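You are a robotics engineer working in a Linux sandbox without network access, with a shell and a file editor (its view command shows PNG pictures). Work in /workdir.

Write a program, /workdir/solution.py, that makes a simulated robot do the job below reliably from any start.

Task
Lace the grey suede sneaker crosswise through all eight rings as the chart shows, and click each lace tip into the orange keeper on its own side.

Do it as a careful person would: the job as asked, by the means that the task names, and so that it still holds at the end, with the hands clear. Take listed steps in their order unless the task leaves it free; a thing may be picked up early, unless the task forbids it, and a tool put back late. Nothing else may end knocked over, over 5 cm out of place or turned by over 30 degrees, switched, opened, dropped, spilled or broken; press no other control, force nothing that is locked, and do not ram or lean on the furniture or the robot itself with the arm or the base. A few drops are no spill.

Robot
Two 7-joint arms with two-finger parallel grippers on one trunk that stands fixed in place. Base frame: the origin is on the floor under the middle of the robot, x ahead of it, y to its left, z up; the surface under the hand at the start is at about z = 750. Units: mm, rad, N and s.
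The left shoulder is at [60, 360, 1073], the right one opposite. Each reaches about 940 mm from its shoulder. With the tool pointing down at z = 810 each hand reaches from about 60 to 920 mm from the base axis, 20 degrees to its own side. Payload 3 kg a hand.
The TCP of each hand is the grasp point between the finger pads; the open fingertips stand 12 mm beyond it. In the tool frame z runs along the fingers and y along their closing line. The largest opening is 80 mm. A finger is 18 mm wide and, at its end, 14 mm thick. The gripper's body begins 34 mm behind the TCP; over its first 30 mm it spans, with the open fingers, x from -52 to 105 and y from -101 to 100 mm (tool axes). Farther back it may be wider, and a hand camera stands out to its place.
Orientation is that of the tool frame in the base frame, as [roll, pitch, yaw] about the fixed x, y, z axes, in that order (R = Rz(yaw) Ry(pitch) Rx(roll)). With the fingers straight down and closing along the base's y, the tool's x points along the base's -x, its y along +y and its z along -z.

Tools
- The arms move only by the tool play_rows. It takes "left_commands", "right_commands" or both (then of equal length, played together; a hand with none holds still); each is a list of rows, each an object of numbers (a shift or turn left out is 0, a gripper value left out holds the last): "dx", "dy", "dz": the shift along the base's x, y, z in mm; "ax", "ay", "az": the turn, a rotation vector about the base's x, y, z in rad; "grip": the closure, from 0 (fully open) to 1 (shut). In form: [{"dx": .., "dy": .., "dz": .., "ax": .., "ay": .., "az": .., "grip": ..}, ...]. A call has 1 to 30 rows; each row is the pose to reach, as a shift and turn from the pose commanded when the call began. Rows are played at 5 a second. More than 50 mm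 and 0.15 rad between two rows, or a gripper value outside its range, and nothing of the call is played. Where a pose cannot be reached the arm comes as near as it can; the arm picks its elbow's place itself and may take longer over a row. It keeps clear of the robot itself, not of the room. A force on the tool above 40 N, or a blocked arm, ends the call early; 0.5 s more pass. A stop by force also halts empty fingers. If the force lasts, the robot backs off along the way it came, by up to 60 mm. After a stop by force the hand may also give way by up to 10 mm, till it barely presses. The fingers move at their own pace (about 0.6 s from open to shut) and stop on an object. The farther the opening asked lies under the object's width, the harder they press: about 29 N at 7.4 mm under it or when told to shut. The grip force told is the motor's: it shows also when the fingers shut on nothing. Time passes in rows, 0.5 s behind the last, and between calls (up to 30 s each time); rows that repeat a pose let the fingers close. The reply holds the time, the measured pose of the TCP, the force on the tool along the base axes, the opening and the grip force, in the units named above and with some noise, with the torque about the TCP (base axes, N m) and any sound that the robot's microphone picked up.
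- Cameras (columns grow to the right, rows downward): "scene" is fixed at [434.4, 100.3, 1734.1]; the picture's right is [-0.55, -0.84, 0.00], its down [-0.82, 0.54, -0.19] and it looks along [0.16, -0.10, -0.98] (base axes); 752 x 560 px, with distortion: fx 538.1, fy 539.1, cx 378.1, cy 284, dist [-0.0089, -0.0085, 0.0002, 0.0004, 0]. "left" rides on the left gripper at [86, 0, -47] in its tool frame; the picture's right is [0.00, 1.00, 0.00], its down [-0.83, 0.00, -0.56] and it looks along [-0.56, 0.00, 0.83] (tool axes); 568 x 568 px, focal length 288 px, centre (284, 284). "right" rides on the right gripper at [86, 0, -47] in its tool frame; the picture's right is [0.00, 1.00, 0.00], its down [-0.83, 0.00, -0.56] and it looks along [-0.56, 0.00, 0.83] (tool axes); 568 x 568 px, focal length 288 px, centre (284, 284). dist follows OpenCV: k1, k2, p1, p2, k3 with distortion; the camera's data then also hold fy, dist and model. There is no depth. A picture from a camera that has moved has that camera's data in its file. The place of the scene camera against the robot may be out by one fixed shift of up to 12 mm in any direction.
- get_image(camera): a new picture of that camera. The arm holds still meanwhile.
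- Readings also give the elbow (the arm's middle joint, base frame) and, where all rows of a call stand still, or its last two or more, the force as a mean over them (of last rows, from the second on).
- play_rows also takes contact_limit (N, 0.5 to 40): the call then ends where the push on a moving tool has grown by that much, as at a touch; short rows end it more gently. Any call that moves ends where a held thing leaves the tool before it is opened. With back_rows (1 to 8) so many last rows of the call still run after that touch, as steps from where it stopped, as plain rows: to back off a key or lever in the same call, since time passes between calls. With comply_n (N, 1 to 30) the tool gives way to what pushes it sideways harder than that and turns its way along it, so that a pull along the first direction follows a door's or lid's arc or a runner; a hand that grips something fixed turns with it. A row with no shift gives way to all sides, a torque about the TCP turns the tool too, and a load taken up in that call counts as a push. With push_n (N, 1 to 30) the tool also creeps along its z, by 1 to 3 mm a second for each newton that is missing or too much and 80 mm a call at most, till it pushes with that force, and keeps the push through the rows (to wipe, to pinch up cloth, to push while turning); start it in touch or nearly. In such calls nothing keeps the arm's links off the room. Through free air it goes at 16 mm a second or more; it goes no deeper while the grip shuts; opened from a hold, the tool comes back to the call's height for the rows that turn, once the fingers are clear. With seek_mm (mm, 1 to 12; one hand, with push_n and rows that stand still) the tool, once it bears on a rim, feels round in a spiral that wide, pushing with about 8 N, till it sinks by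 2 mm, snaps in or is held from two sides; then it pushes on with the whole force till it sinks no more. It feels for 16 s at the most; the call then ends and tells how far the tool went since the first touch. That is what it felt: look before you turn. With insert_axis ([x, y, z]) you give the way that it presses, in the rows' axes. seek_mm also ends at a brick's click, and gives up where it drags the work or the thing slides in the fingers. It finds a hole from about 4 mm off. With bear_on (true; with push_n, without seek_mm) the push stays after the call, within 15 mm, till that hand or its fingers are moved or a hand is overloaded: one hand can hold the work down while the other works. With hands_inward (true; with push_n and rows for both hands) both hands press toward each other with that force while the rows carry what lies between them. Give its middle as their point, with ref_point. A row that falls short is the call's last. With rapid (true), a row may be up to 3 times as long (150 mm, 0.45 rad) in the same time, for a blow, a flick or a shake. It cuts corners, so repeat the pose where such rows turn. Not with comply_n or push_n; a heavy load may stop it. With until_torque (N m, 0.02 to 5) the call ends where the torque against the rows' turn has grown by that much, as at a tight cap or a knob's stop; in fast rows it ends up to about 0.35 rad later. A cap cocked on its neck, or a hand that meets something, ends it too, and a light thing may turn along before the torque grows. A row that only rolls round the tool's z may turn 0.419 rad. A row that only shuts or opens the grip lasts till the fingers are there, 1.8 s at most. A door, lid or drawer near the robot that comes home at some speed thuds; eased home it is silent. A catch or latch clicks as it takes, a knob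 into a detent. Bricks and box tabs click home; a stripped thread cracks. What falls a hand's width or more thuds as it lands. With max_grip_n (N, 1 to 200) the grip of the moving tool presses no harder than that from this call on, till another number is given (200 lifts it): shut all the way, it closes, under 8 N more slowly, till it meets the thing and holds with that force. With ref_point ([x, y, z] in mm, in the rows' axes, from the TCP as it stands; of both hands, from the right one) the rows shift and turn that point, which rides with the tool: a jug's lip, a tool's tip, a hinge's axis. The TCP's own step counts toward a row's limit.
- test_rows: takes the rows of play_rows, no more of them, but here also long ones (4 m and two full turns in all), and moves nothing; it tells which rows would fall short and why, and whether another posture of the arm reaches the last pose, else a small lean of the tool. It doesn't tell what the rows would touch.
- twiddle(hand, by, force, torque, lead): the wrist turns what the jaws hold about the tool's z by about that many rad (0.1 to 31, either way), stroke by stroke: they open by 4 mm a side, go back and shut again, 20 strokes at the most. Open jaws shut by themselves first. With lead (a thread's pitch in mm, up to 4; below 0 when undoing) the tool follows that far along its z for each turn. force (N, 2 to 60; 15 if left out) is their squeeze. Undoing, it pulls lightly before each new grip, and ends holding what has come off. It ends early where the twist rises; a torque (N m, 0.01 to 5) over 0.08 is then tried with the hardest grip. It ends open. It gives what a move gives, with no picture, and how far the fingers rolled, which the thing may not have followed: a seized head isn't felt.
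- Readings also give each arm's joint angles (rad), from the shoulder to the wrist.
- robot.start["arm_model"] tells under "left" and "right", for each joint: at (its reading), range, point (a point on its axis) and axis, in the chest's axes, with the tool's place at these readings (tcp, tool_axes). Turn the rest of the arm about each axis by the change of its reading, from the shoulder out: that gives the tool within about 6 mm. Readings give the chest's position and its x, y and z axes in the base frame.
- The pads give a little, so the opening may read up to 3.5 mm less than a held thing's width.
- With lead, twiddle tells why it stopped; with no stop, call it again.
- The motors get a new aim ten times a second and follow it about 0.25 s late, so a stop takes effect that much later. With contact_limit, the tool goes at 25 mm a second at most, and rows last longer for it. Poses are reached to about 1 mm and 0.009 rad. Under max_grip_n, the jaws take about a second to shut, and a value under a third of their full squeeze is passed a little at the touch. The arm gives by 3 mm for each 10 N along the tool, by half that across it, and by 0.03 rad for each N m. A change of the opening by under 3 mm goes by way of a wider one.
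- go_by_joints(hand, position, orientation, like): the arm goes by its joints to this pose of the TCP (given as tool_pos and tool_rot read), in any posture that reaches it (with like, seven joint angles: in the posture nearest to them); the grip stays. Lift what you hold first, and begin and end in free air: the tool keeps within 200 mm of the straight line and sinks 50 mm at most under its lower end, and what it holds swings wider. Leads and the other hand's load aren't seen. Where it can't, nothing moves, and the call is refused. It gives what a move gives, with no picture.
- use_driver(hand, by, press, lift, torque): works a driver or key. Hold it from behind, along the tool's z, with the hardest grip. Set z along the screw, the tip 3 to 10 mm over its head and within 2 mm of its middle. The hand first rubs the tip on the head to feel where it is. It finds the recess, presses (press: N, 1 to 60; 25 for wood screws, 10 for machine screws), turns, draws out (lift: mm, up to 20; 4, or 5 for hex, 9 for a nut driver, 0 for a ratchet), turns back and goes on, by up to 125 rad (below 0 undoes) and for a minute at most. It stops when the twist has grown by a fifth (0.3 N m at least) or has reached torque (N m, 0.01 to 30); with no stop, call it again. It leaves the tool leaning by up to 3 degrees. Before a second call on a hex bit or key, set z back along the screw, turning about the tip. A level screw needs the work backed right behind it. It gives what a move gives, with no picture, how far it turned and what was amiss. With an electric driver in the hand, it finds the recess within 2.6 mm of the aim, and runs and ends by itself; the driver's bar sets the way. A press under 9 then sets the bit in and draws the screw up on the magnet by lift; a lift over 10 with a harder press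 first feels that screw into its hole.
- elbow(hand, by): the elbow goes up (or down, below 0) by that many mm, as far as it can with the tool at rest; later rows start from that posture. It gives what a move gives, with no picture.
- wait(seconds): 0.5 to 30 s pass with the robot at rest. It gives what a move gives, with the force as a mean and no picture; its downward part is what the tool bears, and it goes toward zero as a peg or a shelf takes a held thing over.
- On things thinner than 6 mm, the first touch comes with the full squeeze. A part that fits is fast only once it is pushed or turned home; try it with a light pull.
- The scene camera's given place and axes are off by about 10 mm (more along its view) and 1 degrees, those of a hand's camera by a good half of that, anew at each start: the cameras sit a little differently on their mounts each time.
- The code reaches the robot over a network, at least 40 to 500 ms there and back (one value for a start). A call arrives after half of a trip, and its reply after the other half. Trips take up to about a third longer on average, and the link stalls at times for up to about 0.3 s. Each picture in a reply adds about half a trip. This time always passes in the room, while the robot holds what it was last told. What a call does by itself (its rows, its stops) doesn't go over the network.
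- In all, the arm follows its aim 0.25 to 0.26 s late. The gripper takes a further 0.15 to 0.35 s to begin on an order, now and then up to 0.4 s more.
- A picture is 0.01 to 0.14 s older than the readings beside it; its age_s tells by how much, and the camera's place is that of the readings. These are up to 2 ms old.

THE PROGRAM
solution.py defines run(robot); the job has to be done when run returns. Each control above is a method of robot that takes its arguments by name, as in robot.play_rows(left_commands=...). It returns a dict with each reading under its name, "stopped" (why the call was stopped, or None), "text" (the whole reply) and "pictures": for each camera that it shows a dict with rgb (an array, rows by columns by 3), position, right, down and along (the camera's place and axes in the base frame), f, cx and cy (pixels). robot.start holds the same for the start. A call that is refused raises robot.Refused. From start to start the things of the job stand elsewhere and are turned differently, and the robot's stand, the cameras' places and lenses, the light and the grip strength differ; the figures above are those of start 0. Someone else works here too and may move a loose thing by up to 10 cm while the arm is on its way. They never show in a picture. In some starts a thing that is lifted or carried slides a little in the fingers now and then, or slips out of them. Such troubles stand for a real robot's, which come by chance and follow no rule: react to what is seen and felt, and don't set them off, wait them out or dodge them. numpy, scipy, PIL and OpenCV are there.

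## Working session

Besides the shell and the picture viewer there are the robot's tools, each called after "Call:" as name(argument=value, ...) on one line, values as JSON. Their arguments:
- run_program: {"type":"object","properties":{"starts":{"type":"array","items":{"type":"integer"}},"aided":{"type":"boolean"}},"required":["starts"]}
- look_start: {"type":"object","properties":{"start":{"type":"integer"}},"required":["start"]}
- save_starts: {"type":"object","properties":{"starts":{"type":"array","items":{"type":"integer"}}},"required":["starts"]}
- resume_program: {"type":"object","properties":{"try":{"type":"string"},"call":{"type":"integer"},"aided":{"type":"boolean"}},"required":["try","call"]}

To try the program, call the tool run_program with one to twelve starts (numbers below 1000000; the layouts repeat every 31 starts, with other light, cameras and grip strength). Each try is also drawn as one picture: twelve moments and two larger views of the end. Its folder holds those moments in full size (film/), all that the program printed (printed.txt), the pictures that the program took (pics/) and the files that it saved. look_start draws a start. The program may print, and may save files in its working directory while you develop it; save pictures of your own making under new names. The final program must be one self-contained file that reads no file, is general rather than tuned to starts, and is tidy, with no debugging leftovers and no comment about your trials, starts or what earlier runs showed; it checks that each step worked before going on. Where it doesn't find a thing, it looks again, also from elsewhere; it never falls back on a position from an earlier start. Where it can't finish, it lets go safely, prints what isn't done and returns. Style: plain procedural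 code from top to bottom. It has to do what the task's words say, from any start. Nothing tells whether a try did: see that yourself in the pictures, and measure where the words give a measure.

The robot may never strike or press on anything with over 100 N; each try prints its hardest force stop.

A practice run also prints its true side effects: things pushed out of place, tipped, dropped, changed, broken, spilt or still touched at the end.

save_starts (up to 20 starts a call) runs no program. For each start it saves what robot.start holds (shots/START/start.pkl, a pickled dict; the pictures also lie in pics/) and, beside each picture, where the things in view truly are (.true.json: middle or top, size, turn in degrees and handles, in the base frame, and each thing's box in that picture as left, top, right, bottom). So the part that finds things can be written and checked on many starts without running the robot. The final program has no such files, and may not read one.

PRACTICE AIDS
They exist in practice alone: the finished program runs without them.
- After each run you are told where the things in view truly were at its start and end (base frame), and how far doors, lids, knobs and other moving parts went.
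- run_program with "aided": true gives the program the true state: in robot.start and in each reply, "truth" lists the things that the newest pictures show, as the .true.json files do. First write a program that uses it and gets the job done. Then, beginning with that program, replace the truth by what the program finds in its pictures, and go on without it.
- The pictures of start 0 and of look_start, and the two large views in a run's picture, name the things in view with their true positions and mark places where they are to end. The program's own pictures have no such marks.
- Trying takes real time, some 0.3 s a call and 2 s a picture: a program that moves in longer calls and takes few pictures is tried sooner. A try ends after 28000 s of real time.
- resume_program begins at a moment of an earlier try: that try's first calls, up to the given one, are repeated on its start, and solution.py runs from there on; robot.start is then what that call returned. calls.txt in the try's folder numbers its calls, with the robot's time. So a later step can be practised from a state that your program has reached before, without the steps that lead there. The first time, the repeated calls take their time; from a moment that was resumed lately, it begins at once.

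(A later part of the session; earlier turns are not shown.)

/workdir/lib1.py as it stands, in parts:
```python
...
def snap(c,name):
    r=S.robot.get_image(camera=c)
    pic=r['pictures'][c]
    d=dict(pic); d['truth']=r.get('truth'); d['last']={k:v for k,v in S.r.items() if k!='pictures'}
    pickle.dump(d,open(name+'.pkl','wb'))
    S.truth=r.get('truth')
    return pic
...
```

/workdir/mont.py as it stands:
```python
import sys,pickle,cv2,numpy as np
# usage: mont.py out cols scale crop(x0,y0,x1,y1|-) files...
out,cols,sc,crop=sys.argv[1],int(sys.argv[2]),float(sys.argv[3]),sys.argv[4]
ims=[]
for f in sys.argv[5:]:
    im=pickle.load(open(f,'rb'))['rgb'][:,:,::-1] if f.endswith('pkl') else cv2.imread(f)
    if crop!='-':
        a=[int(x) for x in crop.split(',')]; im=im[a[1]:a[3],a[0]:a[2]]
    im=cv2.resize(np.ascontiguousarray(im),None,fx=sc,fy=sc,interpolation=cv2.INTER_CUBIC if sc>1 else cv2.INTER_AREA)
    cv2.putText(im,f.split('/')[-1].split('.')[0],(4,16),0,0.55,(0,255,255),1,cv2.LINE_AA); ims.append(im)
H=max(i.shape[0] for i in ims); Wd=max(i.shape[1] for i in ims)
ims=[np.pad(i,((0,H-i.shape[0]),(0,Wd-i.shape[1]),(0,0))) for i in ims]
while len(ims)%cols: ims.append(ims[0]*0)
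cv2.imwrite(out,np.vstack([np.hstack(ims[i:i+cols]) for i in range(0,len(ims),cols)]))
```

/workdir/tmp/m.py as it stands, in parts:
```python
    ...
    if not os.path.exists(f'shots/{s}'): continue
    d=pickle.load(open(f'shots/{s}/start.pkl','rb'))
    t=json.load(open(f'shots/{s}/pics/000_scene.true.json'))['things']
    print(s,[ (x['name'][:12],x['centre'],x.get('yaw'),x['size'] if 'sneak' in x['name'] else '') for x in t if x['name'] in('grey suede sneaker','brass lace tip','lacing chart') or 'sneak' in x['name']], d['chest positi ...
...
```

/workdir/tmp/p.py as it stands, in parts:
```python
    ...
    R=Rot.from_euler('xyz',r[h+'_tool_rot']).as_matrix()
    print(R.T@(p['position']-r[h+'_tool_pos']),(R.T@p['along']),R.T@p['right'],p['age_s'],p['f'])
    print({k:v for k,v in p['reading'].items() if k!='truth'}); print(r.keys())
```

```bash
cd /workdir; d=$(ls -d runs/*|tail -1); echo $d; cat $d/log.txt;  python3 mont.py tmp/a.png 4 0.85 - $d/[cd]?.pkl
```

```text
runs/007_start14
over t 34.7 p [-62.1  48.8 111.7] err [ 0.2  1.1 -0.4] [-0.1 -0.4 -0. ] F [ 0.2 -0.1 -0.4] w 16.1 0.1 [([-97.0, 135.0, 3.0], 0.0, 90), ([-61.0, 34.0, 77.0], 271.0, 80), ([0.0, 0.0, 62.0], 0.0, 0)] []
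wait t 35.8 p [-62.1  48.7 111.8] err [ 0.1  1.1 -0.3] [-0.1 -0.4  0.1] F [-0.2 -0.3  0.2] w 16.1 0.2 [([-97.0, 135.0, 3.0], 0.0, 90), ([-61.0, 34.0, 77.0], 271.0, 80), ([0.0, 0.0, 62.0], 0.0, 0)] []
wait t 36.9 p [-62.1  48.7 111.8] err [ 0.1  1.1 -0.3] [ 0.  -0.3  0.1] F [0.1 0.1 0.3] w 16.1 0.0 [([-97.0, 135.0, 3.0], 0.0, 90), ([-61.0, 34.0, 77.0], 271.0, 80), ([0.0, 0.0, 62.0], 0.0, 0)] []
wait t 38.1 p [-62.1  48.7 111.8] err [ 0.1  1.1 -0.3] [ 0.  -0.3  0.1] F [-0.1  0.2 -0.1] w 16.1 0.1 [([-97.0, 135.0, 3.0], 0.0, 90), ([-61.0, 34.0, 77.0], 271.0, 80), ([0.0, 0.0, 62.0], 0.0, 0)] []
corr t 38.9 p [-61.2  47.7 111.7] err [-0.2 -0.3 -0.4] [-0.3  0.1  0.1] F [-0.6 -0.   0.4] w 16.1 0.1 [([-97.0, 135.0, 3.0], 0.0, 90), ([-61.0, 34.0, 77.0], 271.0, 80), ([0.0, 0.0, 62.0], 0.0, 0)] []
corr t 39.7 p [-61.1  48.9 111.7] err [ 0.8  0.4 -0.4] [0.1 0.4 0.1] F [-0.   0.3 -0.4] w 16.1 0.0 [([-97.0, 135.0, 3.0], 0.0, 90), ([-61.0, 34.0, 77.0], 271.0, 80), ([0.0, 0.0, 62.0], 0.0, 0)] []
corr t 40.6 p [-61.1  47.5 113.7] err [-0.3 -0.4  1.6] [-0.  -0.5 -0.5] F [-0.6  0.9  0.3] w 16.1 0.1 [([-97.0, 135.0, 3.0], 0.0, 90), ([-61.0, 34.0, 77.0], 271.0, 80), ([0.0, 0.0, 62.0], 0.0, 0)] []
corr t 41.4 p [-61.3  47.5 111.1] err [-0.4 -0.3 -1. ] [ 0.4 -0.   0.1] F [-0.1  0.9 -0.2] w 16.1 0.0 [([-97.0, 135.0, 3.0], 0.0, 90), ([-61.0, 34.0, 77.0], 271.0, 80), ([0.0, 0.0, 62.0], 0.0, 0)] []
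down t 42.8 p [-61.1  47.5  82.7] err [-0.3 -0.4  0.6] [-0.2  0.   0.1] F [ 0.3  0.8 -0.7] w 16.1 0.0 [([-97.0, 135.0, 3.0], 0.0, 90), ([-61.0, 34.0, 77.0], 271.0, 80), ([0.0, 0.0, 62.0], 0.0, 0)] []
corr t 43.6 p [-61.2  47.7  82.8] err [-0.2 -0.3  0.7] [-0.2  0.   0.1] F [ 0.1 -0.4  0.2] w 16.1 0.0 [([-97.0, 135.0, 3.0], 0.0, 90), ([-61.0, 34.0, 77.0], 271.0, 80), ([0.0, 0.0, 62.0], 0.0, 0)] []
corr t 44.4 p [-61.6  48.7  81.9] err [ 0.4  0.7 -0.2] [0.1 0.4 0.1] F [-0.4 -0.5 -0.3] w 16.1 0.0 [([-97.0, 135.0, 3.0], 0.0, 90), ([-61.0, 34.0, 77.0], 271.0, 80), ([0.0, 0.0, 62.0], 0.0, 0)] []
corr t 45.3 p [-61.3  47.7  81.9] err [-0.2 -0.2 -0.2] [ 0.1 -0.3 -0.4] F [-1.1  0.5  0.6] w 16.1 0.1 [([-97.0, 135.0, 3.0], 0.0, 90), ([-61.0, 34.0, 77.0], 271.0, 80), ([0.0, 0.0, 62.0], 0.0, 0)] []
shut t 46.4 p [-61.3  47.7  81.8] err [-0.2 -0.2 -0.3] [ 0.1 -0.3 -0.3] F [ 0.4 -0.1 -0.5] w 4.2 31.6 [([-97.0, 135.0, 3.0], 0.0, 90), ([-60.0, 33.0, 78.0], 269.0, 80), ([0.0, 0.0, 62.0], 0.0, 0)] []
pull t 48.2 p [-61.4  78.7  86.7] err [ 0.5  0.5 -0.4] [ 0.2 -0.2  0.1] F [-0.2  0.4  0.2] w 4.2 31.6 [([-97.0, 135.0, 3.0], 0.0, 90), ([-60.0, 65.0, 82.0], 270.0, 80), ([0.0, 0.0, 62.0], 0.0, 0)] []
pull t 50.8 p [-62.4 107.  115.5] err [-0.   1.3  0.1] [-0.1  0.2  0.1] F [-0.4  0.  -0.1] w 4.2 31.4 [([-97.0, 135.0, 3.0], 0.0, 90), ([-61.0, 93.0, 111.0], 270.0, 79), ([0.0, 0.0, 62.0], 0.0, 0)] []
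pull t 53.3 p [-60.4 133.9 141.6] err [-0.  -1.1 -2.1] [-0.1  0.2  0.1] F [ 0.3  0.  -0.1] w 4.2 32.2 [([-97.0, 135.0, 3.0], 0.0, 90), ([-59.0, 120.0, 137.0], 270.0, 79), ([0.0, 0.0, 62.0], 0.0, 0)] []
pull t 56.2 p [-61.4 161.9 172.9] err [-0.8 -0.5  0.9] [ 0.2 -0.2 -0.4] F [-0.2 -0.1 -0.2] w 4.2 31.5 [([-97.0, 135.0, 3.0], 0.0, 90), ([-61.0, 148.0, 169.0], 269.0, 80), ([0.0, 0.0, 62.0], 0.0, 0)] []
pull t 58.8 p [-62.  191.9 200.6] err [0.2 1.  0.4] [ 0.1 -0.2  0.1] F [-0.1 -0.1  0.2] w 4.2 31.9 [([-97.0, 135.0, 3.0], 0.0, 90), ([-61.0, 178.0, 196.0], 270.0, 80), ([0.0, 0.0, 62.0], 0.0, 0)] []
pull t 61.4 p [-60.7 218.4 228.5] err [-0.5 -1.1 -0. ] [-0.1  0.2  0.1] F [ 0.1 -0.2 -0.1] w 4.2 32.0 [([-97.0, 135.0, 3.0], 0.0, 90), ([-60.0, 204.0, 224.0], 270.0, 79), ([0.0, 0.0, 62.0], 0.0, 0)] []
pull t 64.2 p [-60.9 247.3 257.7] err [-0.1 -0.6  0.9] [-0.1  0.2  0.1] F [-0.  -0.1 -0.2] w 4.2 32.4 [([-97.0, 135.0, 3.0], 0.0, 90), ([-59.0, 233.0, 254.0], 270.0, 79), ([0.0, 0.0, 62.0], 0.0, 0)] []
pull t 66.8 p [-61.2 276.  284.2] err [ 0.1 -0.1 -0.9] [ 0.1 -0.1  0.1] F [-0.2 -0.1  0.2] w 4.2 31.4 [([-97.0, 135.0, 3.0], 0.0, 90), ([-59.0, 262.0, 280.0], 270.0, 80), ([0.0, 0.0, 62.0], 0.0, 0)] []
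pull t 69.6 p [-61.9 305.4 316.3] err [0.6 1.2 2.9] [ 0.1 -0.1  0.1] F [ 0.  -0.2 -0.1] w 4.2 31.9 [([-97.0, 135.0, 3.0], 0.0, 90), ([-60.0, 291.0, 312.0], 270.0, 80), ([0.0, 0.0, 62.0], 0.0, 0)] []
pull t 72.4 p [-61.5 332.3 339.4] err [-0.3  0.  -2.3] [-0.1  0.1 -0.3] F [-0.1 -0.1 -0.1] w 4.2 32.6 [([-97.0, 135.0, 3.0], 0.0, 90), ([-60.0, 318.0, 335.0], 269.0, 79)] []
pull t 73.8 p [-61.3 342.8 349.3] err [-14.6 -10.6 -20.6] [-0.  -0.  -0.3] F [-0.  -0.7  0. ] w 4.2 32.1 [([-97.0, 135.0, 3.0], 0.0, 90), ([-60.0, 329.0, 345.0], 269.0, 79)] []
pull t 74.7 p [-61.8 342.9 350.3] err [-37.7 -26.7 -47.9] [-0.  -0.  -0.3] F [0.2 0.7 0.2] w 4.2 32.5 [([-97.0, 135.0, 3.0], 0.0, 90), ([-61.0, 328.0, 346.0], 269.0, 80)] []
taut t 74.7 p [-61.8 342.9 350.3] err [-37.7 -26.7 -47.9] [-0.  -0.  -0.3] F [0.2 0.7 0.2] w 4.2 32.5 [([-97.0, 135.0, 3.0], 0.0, 90), ([-61.0, 328.0, 346.0], 269.0, 80)] []
more t 76.1 p [-62.9 343.6 351.2] err [-8.7 -5.  -9.7] [-0.  -0.  -0.3] F [-0.2 -0.1 -0.3] w 4.2 31.8 [([-97.0, 135.0, 3.0], 0.0, 90), ([-62.0, 329.0, 347.0], 269.0, 80)] []
back t 77.5 p [-62.5 322.5 330.4] err [0.3 1.  1.3] [-0.  -0.   0.2] F [-0.6  0.2  0.6] w 4.2 32.3 [([-97.0, 135.0, 3.0], 0.0, 90), ([-61.0, 309.0, 326.0], 270.0, 79), ([0.0, 0.0, 62.0], 0.0, 0)] []
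```

View /workdir/tmp/a.png

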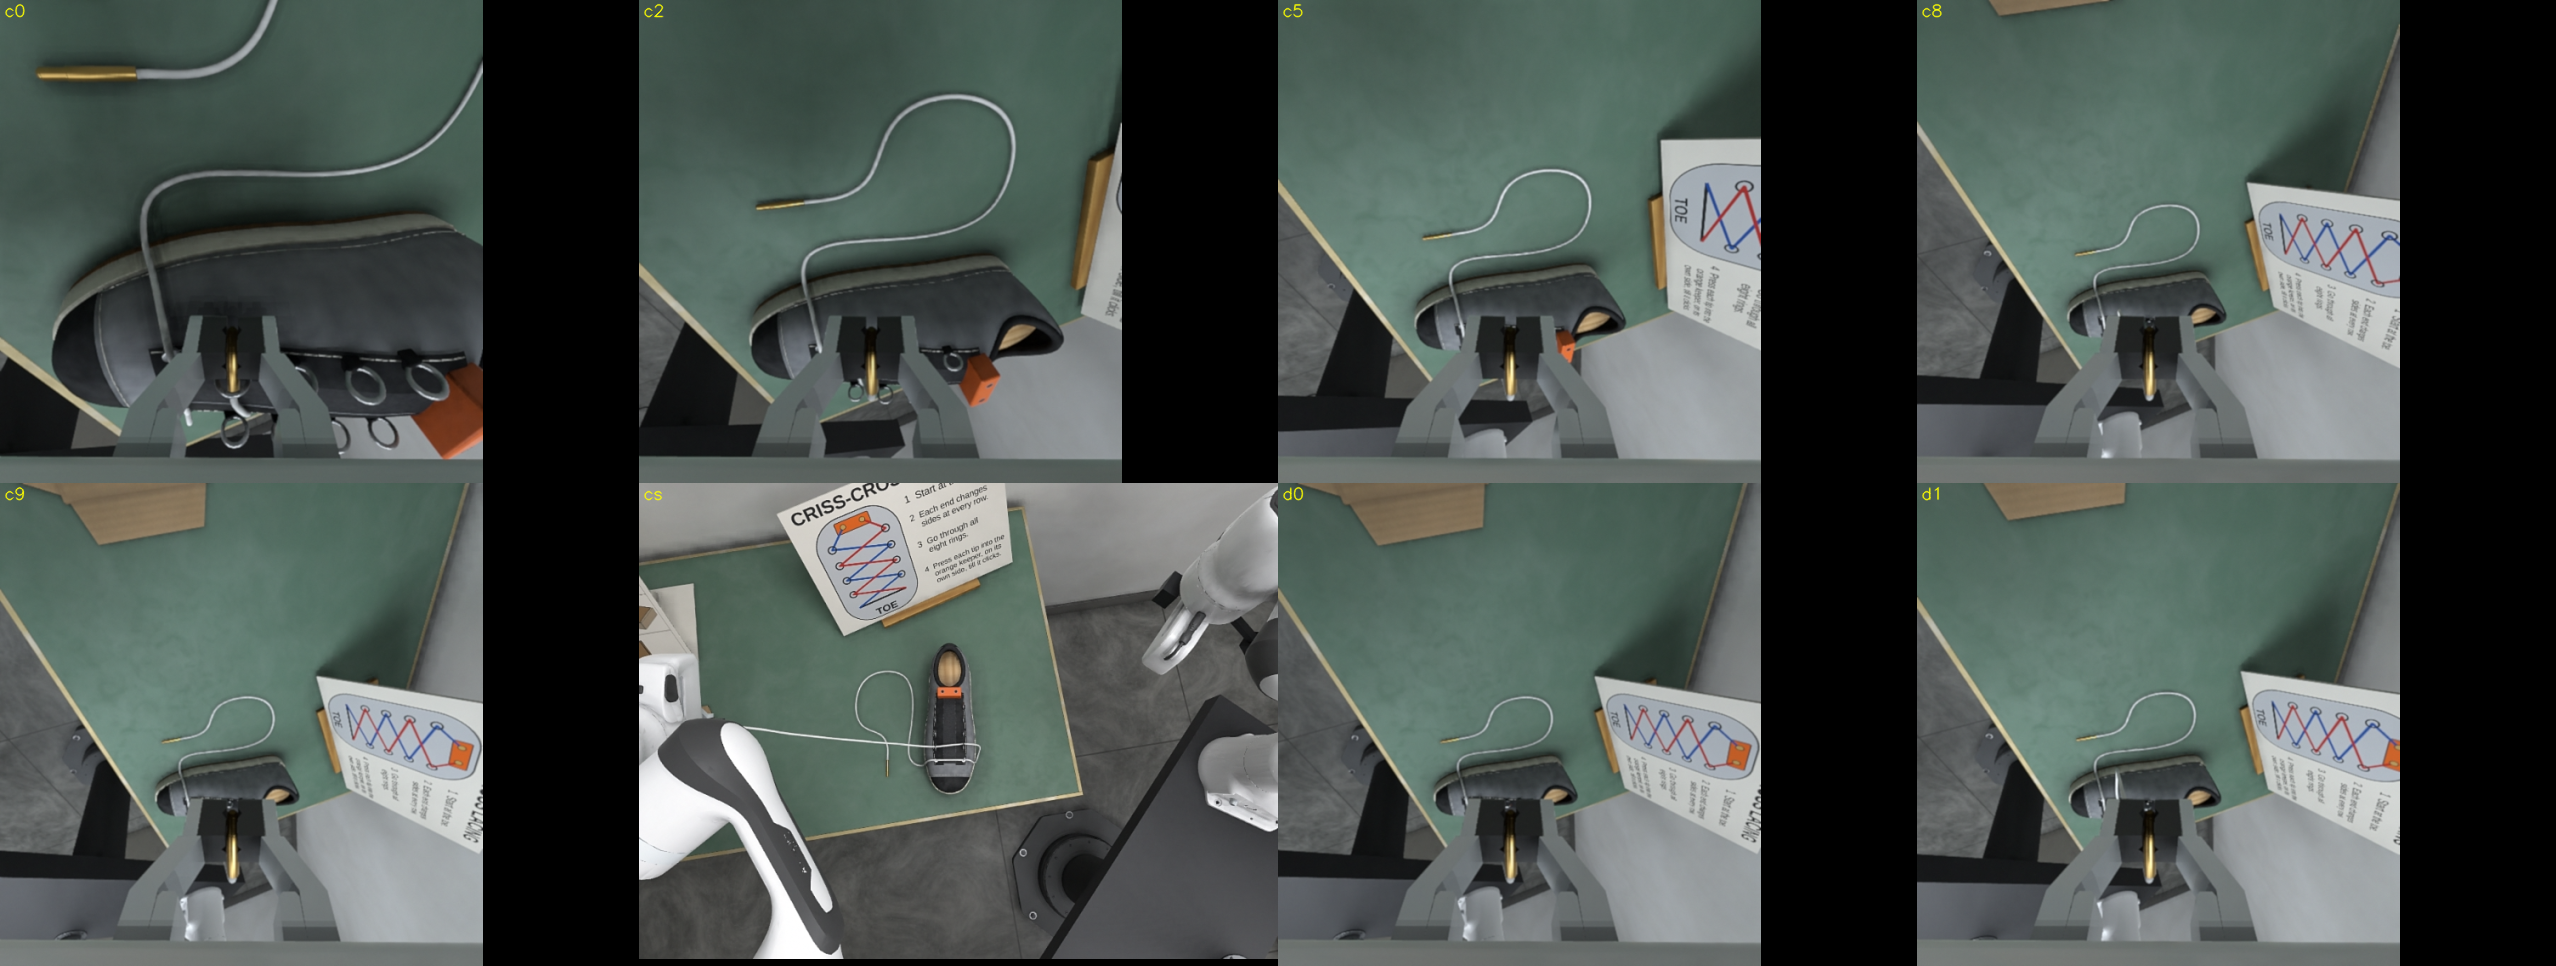

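```bash
cd /workdir; cat > tmp/ortho.py <<'E'
import pickle,json,numpy as np,cv2
def project(p,X):
    C=np.column_stack([p['right'],p['down'],p['along']]); q=(X-p['position'])@C
    x=q[...,0]/q[...,2]; y=q[...,1]/q[...,2]
    if 'dist' in p:
        k1,k2,p1,p2,k3=p['dist']; r=x*x+y*y; g=1+r*(k1+r*(k2+r*k3))
        x,y=x*g+2*p1*x*y+p2*(r+2*x*x),y*g+p1*(r+2*y*y)+2*p2*x*y
    return np.stack([x*p['f']+p['cx']-.5,y*p.get('fy',p['f'])+p['cy']-.5],-1)
ims=[];ks=set()
for s in range(31):
    d=pickle.load(open(f'shots/{s}/start.pkl','rb'))
    t=json.load(open(f'shots/{s}/pics/000_scene.true.json'))['things']+json.load(open(f'shots/{s}/pics/000_right.true.json'))['things']+json.load(open(f'shots/{s}/pics/000_left.true.json'))['things']
    t=[x for x in t if 'sneaker' in x['name']][0]
    a=np.radians(t['yaw']+90); B=np.array([[np.cos(a),-np.sin(a),0],[np.sin(a),np.cos(a),0],[0,0,1]]); o=np.array([*t['centre'][:2],750.])
    u,v=np.meshgrid(np.arange(330,-330,-3.),np.arange(420,-420,-3.),indexing='ij')
    X=o+np.stack([u,v,0*u],-1)@B.T
    p=d['pictures']['scene']; m=project(p,X).astype(np.float32)
    im=cv2.remap(p['rgb'][:,:,::-1],m[...,0],m[...,1],cv2.INTER_LINEAR)
    for k in range(-400,401,100):
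        cv2.line(im,(int((420-k)/3),0),(int((420-k)/3),4),(0,255,255)); cv2.line(im,(0,int((330-k)/3)),(4,int((330-k)/3)),(0,255,255))
    cv2.putText(im,str(s),(8,20),0,.6,(0,255,255),1); ims.append(im)
    for c in('left','right','scene'): ks.add((c,d['pictures'][c]['f'],d['pictures'][c]['cx'],d['pictures'][c]['rgb'].shape,d['pictures'][c].get('model')))
ims+= [ims[0]*0]*4
cv2.imwrite('tmp/a.png',np.vstack([np.hstack(ims[i*7:i*7+7]) for i in range(5)]))
print(sorted(ks,key=str))
d=pickle.load(open('shots/20/start.pkl','rb'))['pictures']['scene']['rgb']
cv2.imwrite('tmp/b.png',cv2.resize(d[0:240,0:420,::-1],None,fx=3,fy=3,interpolation=cv2.INTER_CUBIC))
E
python3 tmp/ortho.py
```

```text
Traceback (most recent call last):
  File "/workdir/tmp/ortho.py", line 13, in <module>
    t=[x for x in t if 'sneaker' in x['name']][0]
      ~~~~~~~~~~~~~~~~~~~~~~~~~~~~~~~~~~~~~~~~^^^
IndexError: list index out of range
```

View /workdir/tmp/a.png

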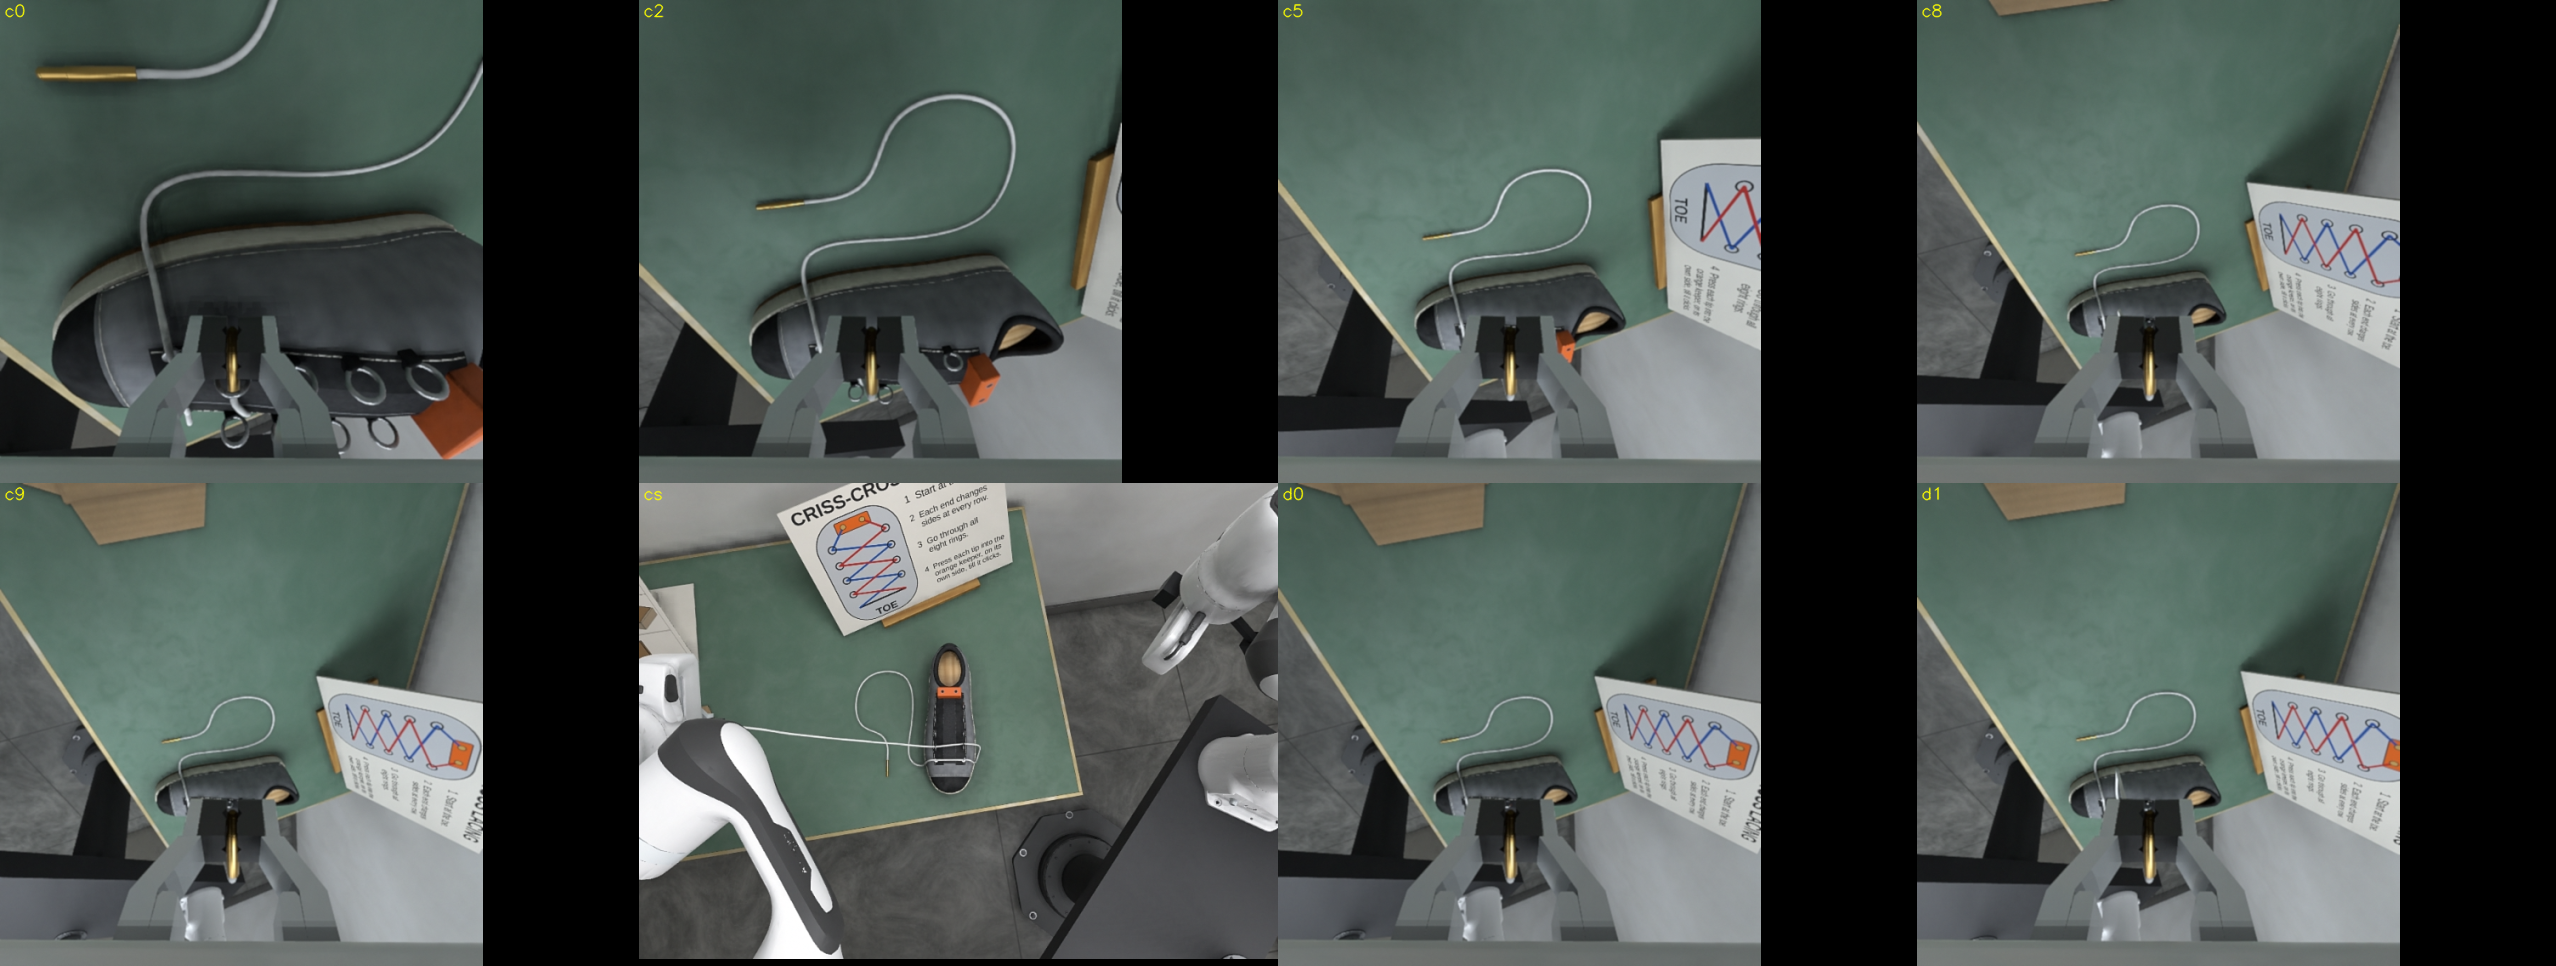

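View /workdir/tmp/b.png

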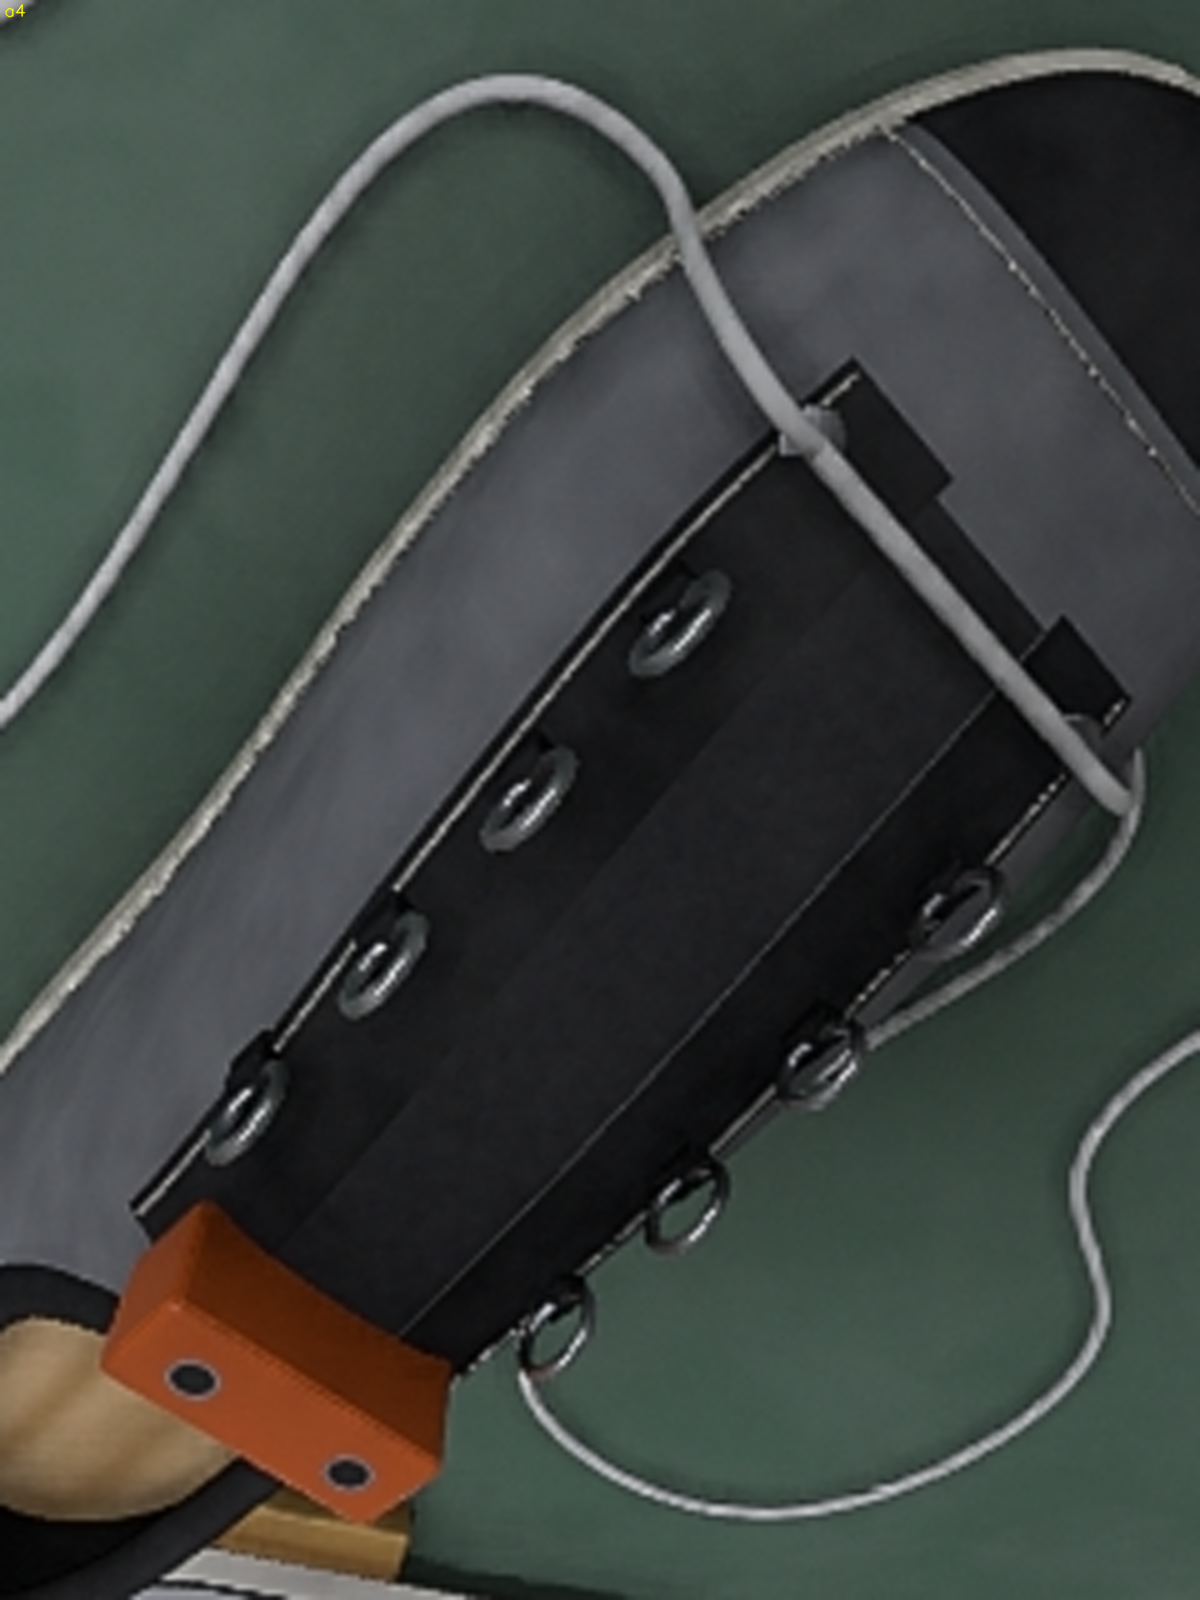

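```bash
cd /workdir; cat > dev.py <<'E'
import pickle,json,numpy as np
def truth(s):
    t=sum((json.load(open(f'shots/{s}/pics/000_{c}.true.json'))['things'] for c in('scene','left','right')),[])
    sh=[x for x in t if 'sneaker' in x['name']]
    if sh: c=np.array(sh[0]['centre'][:2]); a=np.radians(sh[0]['yaw']+90)
    else:
        tp=[x for x in t if 'tip' in x['name']][:2]; a=np.radians(tp[0]['yaw']+90)
        c=np.mean([x['centre'][:2] for x in tp],0)+97*np.array([np.cos(a),np.sin(a)])
    B=np.array([[np.cos(a),-np.sin(a),0],[np.sin(a),np.cos(a),0],[0,0,1]])
    return np.array([*c,750.]),B,a
E
python3 - <<'E'
import re
s=open('/workdir/tmp/ortho.py').read()
a=s.index("    t=json.load"); b=s.index("    u,v=np.mesh")
s="import sys;sys.path.insert(0,'.');import dev\n"+s[:a]+"    o,B,_=dev.truth(s)\n"+s[b:]
s=s.replace("print(sorted(ks,key=str))","print(sorted({(k[0],k[2]if k[0]!='scene' else 0,k[3],k[4]) for k in ks},key=str)); print(sorted(k[1] for k in ks if k[0]!='scene'))")
open('/workdir/tmp/ortho.py','w').write(s)
E
python3 tmp/ortho.py
```

```text
[('left', 284.0, (568, 568, 3), None), ('right', 284.0, (568, 568, 3), None), ('scene', 0, (560, 752, 3), 'radial')]
[287.5, 287.5]
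```

View /workdir/tmp/a.png

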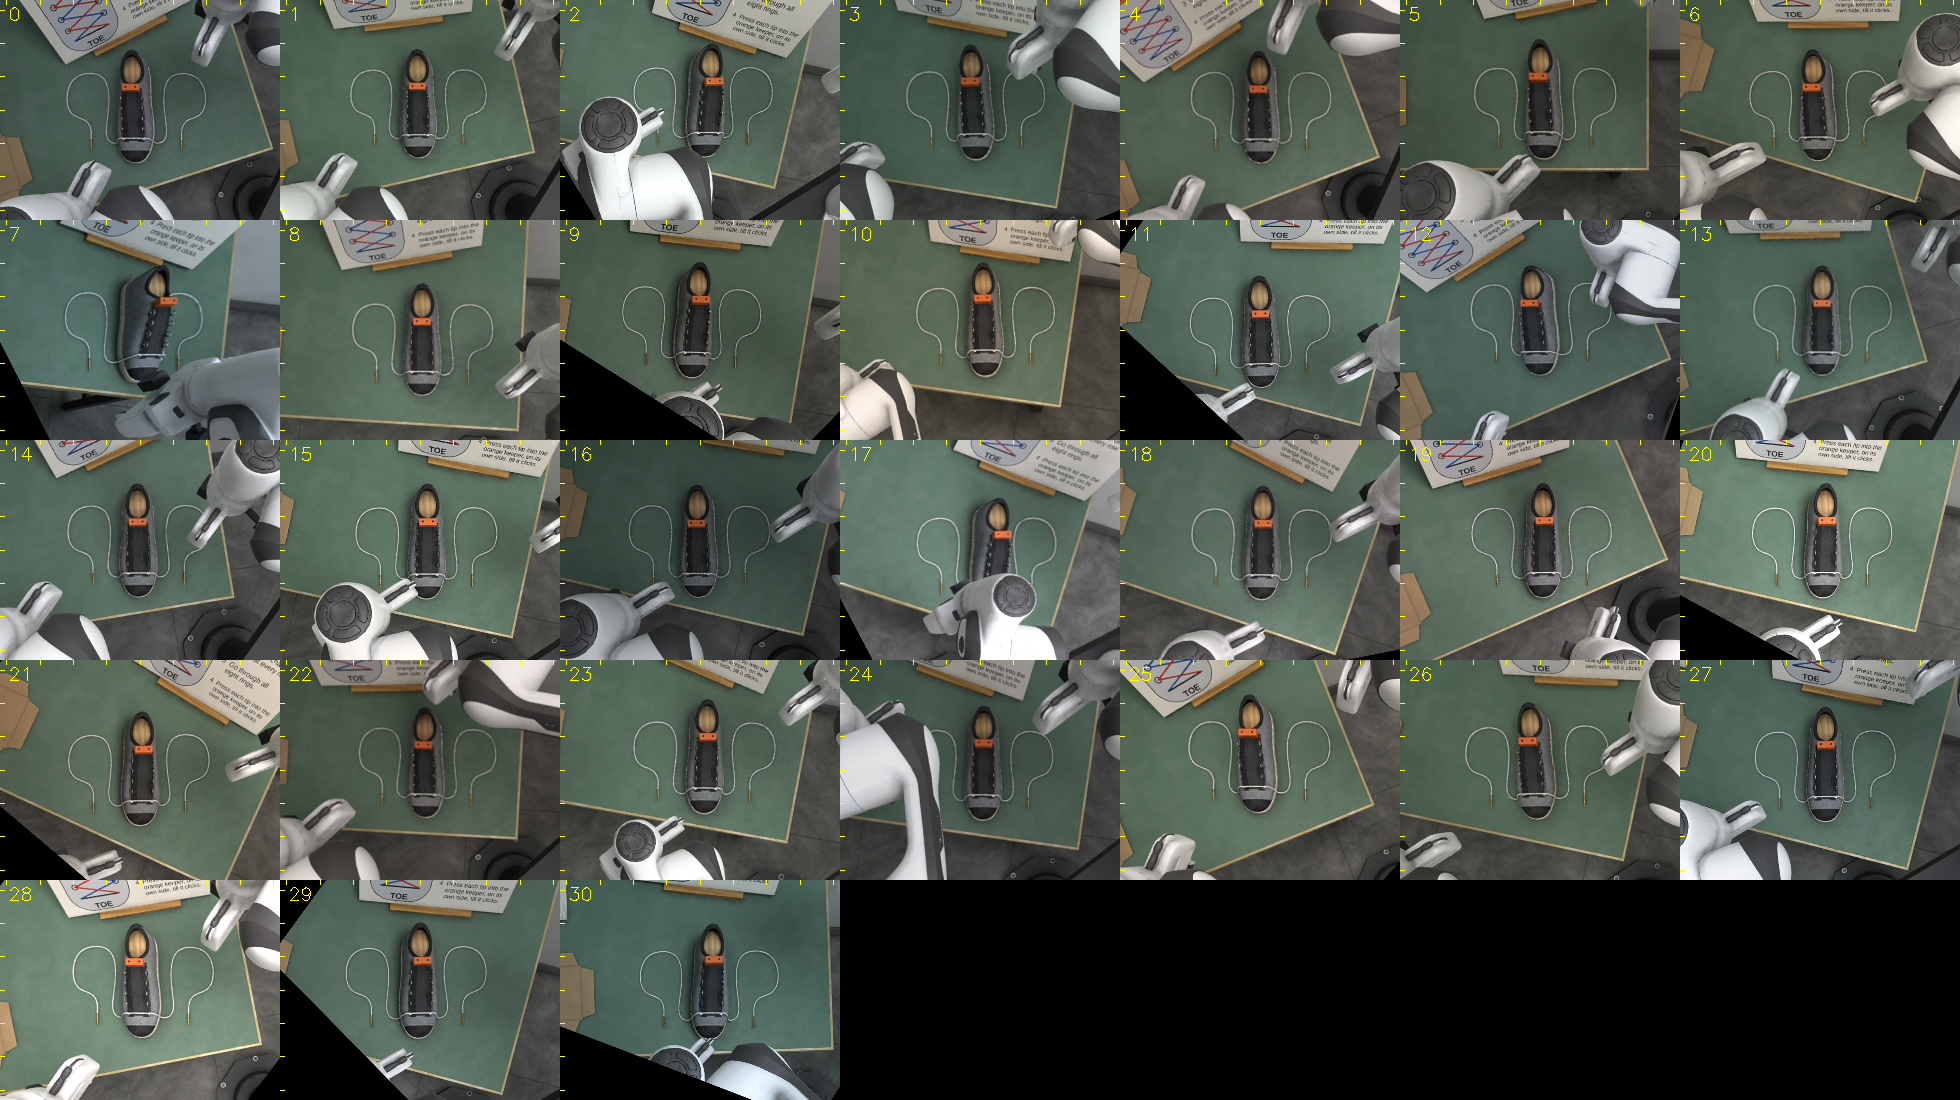

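View /workdir/tmp/b.png

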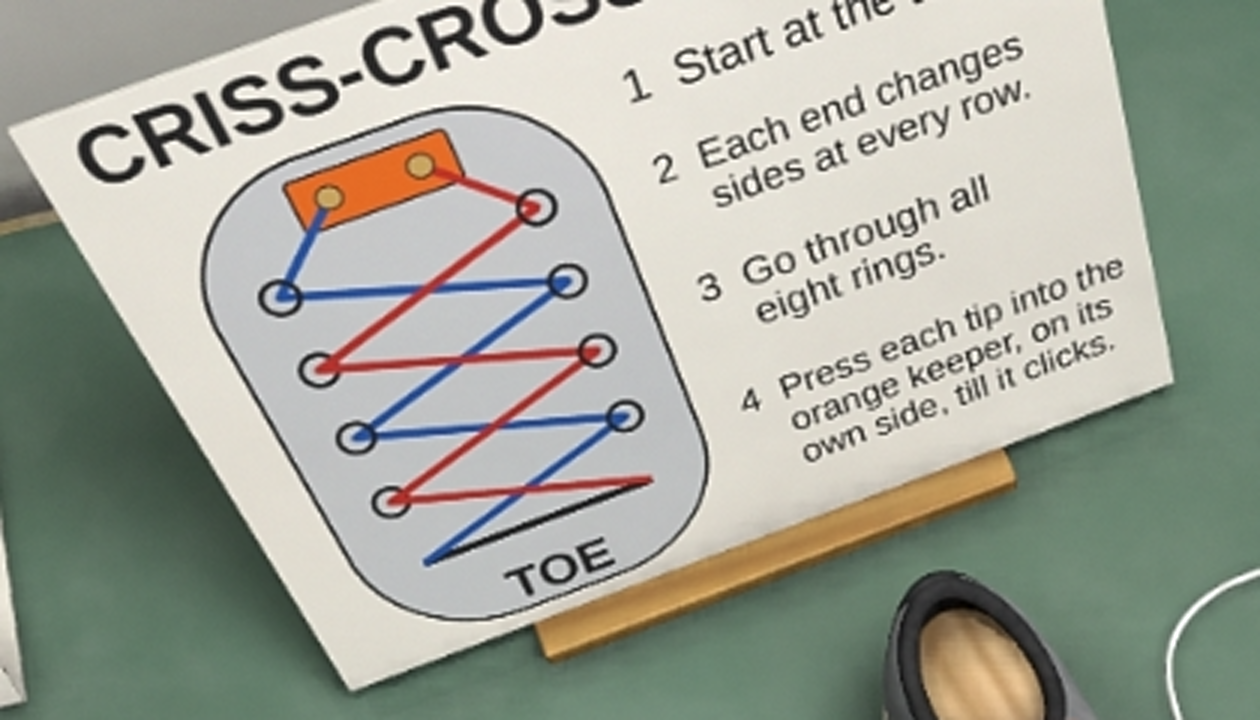

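```bash
cd /workdir; cat > vis.py <<'E'
import cv2
import numpy as np
from scipy.optimize import least_squares
from scipy.spatial.transform import Rotation

UP = np.array([0.0, 0.0, 1.0])
KEEPER_U, KEEPER_Z, HOLE_V = 44.0, 125.0, 13.0
TABLE=750.0

def unit(v):
    v = np.asarray(v, float)
    return v / np.linalg.norm(v)

def about(axis, angle):
    return Rotation.from_rotvec(unit(axis) * angle).as_matrix()

def camera_axes(pic):
    return np.column_stack([pic["right"], pic["down"], pic["along"]])

def project(pic, points):
    q = (np.asarray(points, float) - pic["position"]) @ camera_axes(pic)
    depth = np.maximum(q[..., 2], 1e-3)
    x, y = q[..., 0] / depth, q[..., 1] / depth
    if "dist" in pic:
        k1, k2, p1, p2, k3 = pic["dist"]
        r = np.minimum(x * x + y * y, 2.0)
        g = 1 + r * (k1 + r * (k2 + r * k3))
        x, y = x * g + 2 * p1 * x * y + p2 * (r + 2 * x * x), y * g + p1 * (r + 2 * y * y) + 2 * p2 * x * y
    return np.stack([x * pic["f"] + pic["cx"] - 0.5, y * pic.get("fy", pic["f"]) + pic["cy"] - 0.5], -1)

def ray(pic, pixel):
    matrix = np.array([[pic["f"], 0, pic["cx"] - 0.5], [0, pic.get("fy", pic["f"]), pic["cy"] - 0.5], [0, 0, 1]])
    x, y = cv2.undistortPoints(np.array([[pixel]], float), matrix, np.array(pic.get("dist", [0.0] * 5), float))[0, 0]
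    return unit(camera_axes(pic) @ [x, y, 1.0])

def on_level(pic, pixel, z):
    d = ray(pic, pixel)
    return pic["position"] + d * (z - pic["position"][2]) / min(d[2], -1e-3)

def sample(image, pixels):
    pixels = np.asarray(pixels, np.float32)
    flat = pixels.reshape(-1, 2)
    from scipy.ndimage import map_coordinates
    return map_coordinates(image, [flat[:, 1], flat[:, 0]], order=1, cval=0.0).reshape(pixels.shape[:-1])

def channels(pic):
    return cv2.GaussianBlur(pic["rgb"].astype(np.float32), (0, 0), 0.6).transpose(2, 0, 1)

def orange_mask(pic):
    r, g, b = channels(pic)
    return (r > 1.55 * g) & (r > 2.0 * b) & (g > 0.9 * b) & (r > 45)

def green_mask(pic):
    r, g, b = channels(pic)
    return (g > 1.08 * r + 1) & (g > 0.93 * b) & (g > 25)

def rough_shoe(pic):
    r, g, b = channels(pic)
    orange, green = orange_mask(pic), green_mask(pic)
    if green.mean() < 0.03:
        return None
    dark = ((np.maximum(r, g) < 0.75 * np.median(g[green])) & ~green).astype(np.float32)
    wood = ((r > 1.1 * g) & (g > 1.1 * b) & ~orange).astype(np.float32)
    def patch(us, vs, z):
        return np.array([[u - KEEPER_U, v, z(u)] for u in us for v in vs])
    parts = [(dark, patch(range(-70, 20, 6), range(-24, 25, 6), lambda u: 90 + 0.3 * u)),
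             (dark, patch(range(-142, -118, 6), range(-18, 19, 6), lambda u: 42)),
             (wood, patch(range(80, 120, 6), range(-10, 11, 5), lambda u: 75)),
             (green.astype(np.float32), patch(range(-150, 151, 15), (-125, -105, 105, 125), lambda u: 0)),
             (1 - green.astype(np.float32), patch(range(-120, 1, 8), (-44, 44), lambda u: 25))]
    count, _, stats, centres = cv2.connectedComponentsWithStats(orange.astype(np.uint8))
    best = None
    for i in range(1, count):
        keeper = on_level(pic, centres[i], TABLE + KEEPER_Z - 4)
        area = stats[i, 4] * (np.linalg.norm(keeper - pic["position"]) / pic["f"]) ** 2
        if not 450 < area < 5000:
            continue
        foot = np.array([keeper[0], keeper[1], TABLE])
        for angle in np.radians(np.arange(-180, 180, 2)):
            axes = about(UP, angle)
            score = np.mean([sample(mask, project(pic, foot + points @ axes.T)).mean() for mask, points in parts])
            if best is None or score > best[0]:
                best = (score, foot - axes[:, 0] * KEEPER_U, angle)
    return best
E
cat > tmp/t1.py <<'E'
import sys,time;sys.path.insert(0,'.')
from vis import *; import dev,pickle
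for s in range(31):
    d=pickle.load(open(f'shots/{s}/start.pkl','rb')); o,B,a=dev.truth(s); out=[]
    for c in('scene','left','right'):
        t=time.time(); b=rough_shoe(d['pictures'][c])
        out.append('   none                ' if b is None else '%.2f %5.0f %5.0f %4.0f  '%(b[0],*(B.T@(b[1]-o))[:2],np.degrees(b[2]-a)))
    print(s,'|'.join(out),round(time.time()-t,2))
E
python3 tmp/t1.py
```

```text
0 0.98   -10    11   -1  |0.76     2    -3   -1  |0.63    -8    -9   -3   0.15
1 0.91     0     5    0  |   none                |0.77    -4    -8   -2   0.15
2 0.94     4    -3    0  |   none                |0.85    -6    -4   -2   0.22
3 0.95    -6    11    1  |0.56   -14    18   11  |0.61    -4    -6    3   0.14
4 0.99    -9    -3    0  |0.54   138   297 -110  |0.90     7     3   -2   0.15
5 0.98     2   -13   -1  |0.79     2     3    1  |0.49    -4   -13    9   0.07
6 0.97    -4     4    0  |0.81    -1    -4    0  |0.69    -5    -9    4   0.08
7 0.77   -12    30   -3  |   none                |0.80    -3   -10   -1   0.04
8 1.00   -39    -7    0  |0.73   -22   -17   -6  |0.67   -14   -15    0   0.11
9 0.98     1    27   -3  |0.72   -18    -4    3  |0.75    -7   -15   -3   0.04
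10 0.98     3   -14    1  |   none                |0.68     4   -23    5   0.07
11 0.98   -21     1    1  |0.68   -15    11    1  |0.61    54    10 -121   0.11
12 0.99    15    -6    3  |0.76    -5    -3   -1  |0.68    -6    -8   -3   0.08
13 0.92    11    -6    0  |0.68   -13    17    4  |0.49    -6    -9   12   0.05
14 0.99    10     6    0  |   none                |0.72    -6   -11   -2   0.09
15 0.99     4   -15   -1  |0.67   -23    -4    3  |0.66    64     3 -141   0.08
16 0.97    11     2    0  |0.72   -16     1   -2  |0.71    -7   -15   -4   0.08
17 0.77   -22   -14    3  |0.79   -14    11   -1  |0.56    -1   -17    5   0.05
18 0.99    -0    -3   -1  |0.77   -17     6    1  |0.73    -3   -13   -3   0.05
19 0.98     5    -3    1  |0.77     7    -2    1  |0.79    -1    -7   -3   0.08
20 0.98     3    -3    0  |0.73   -17     8    0  |0.74    -0   -15    2   0.09
21 0.99   -13     6    0  |0.80    -2   -12    2  |0.69   -11   -10    4   0.05
22 0.94     2   -18   -1  |0.74   -11     6   -1  |0.72    -9    -3   -1   0.05
23 1.00    17   -10   -1  |0.67    -2     3    7  |0.84     0    -7   -3   0.08
24 0.97    -5    -9    1  |0.59   -15     3    1  |0.91    -2     1   -1   0.09
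25 0.99    21     1    1  |0.35   125   240  -57  |0.67    -1   -11   -3   0.05
26 0.99     6     7    2  |0.62   -11    14    2  |0.74    -8     1   -2   0.12
27 0.99    -5   -12    2  |0.54   241    95 -130  |0.54   417   150  -82   0.08
28 0.99     7   -11    0  |0.79     5     2    0  |0.71   -12    -2   -2   0.05
29 0.99     4    11    1  |0.71   -19    10   -1  |0.77     2   -16    3   0.05
30 0.70    -5   -19   -3  |0.34   -23    18    1  |0.37    73    21  221   0.05
```

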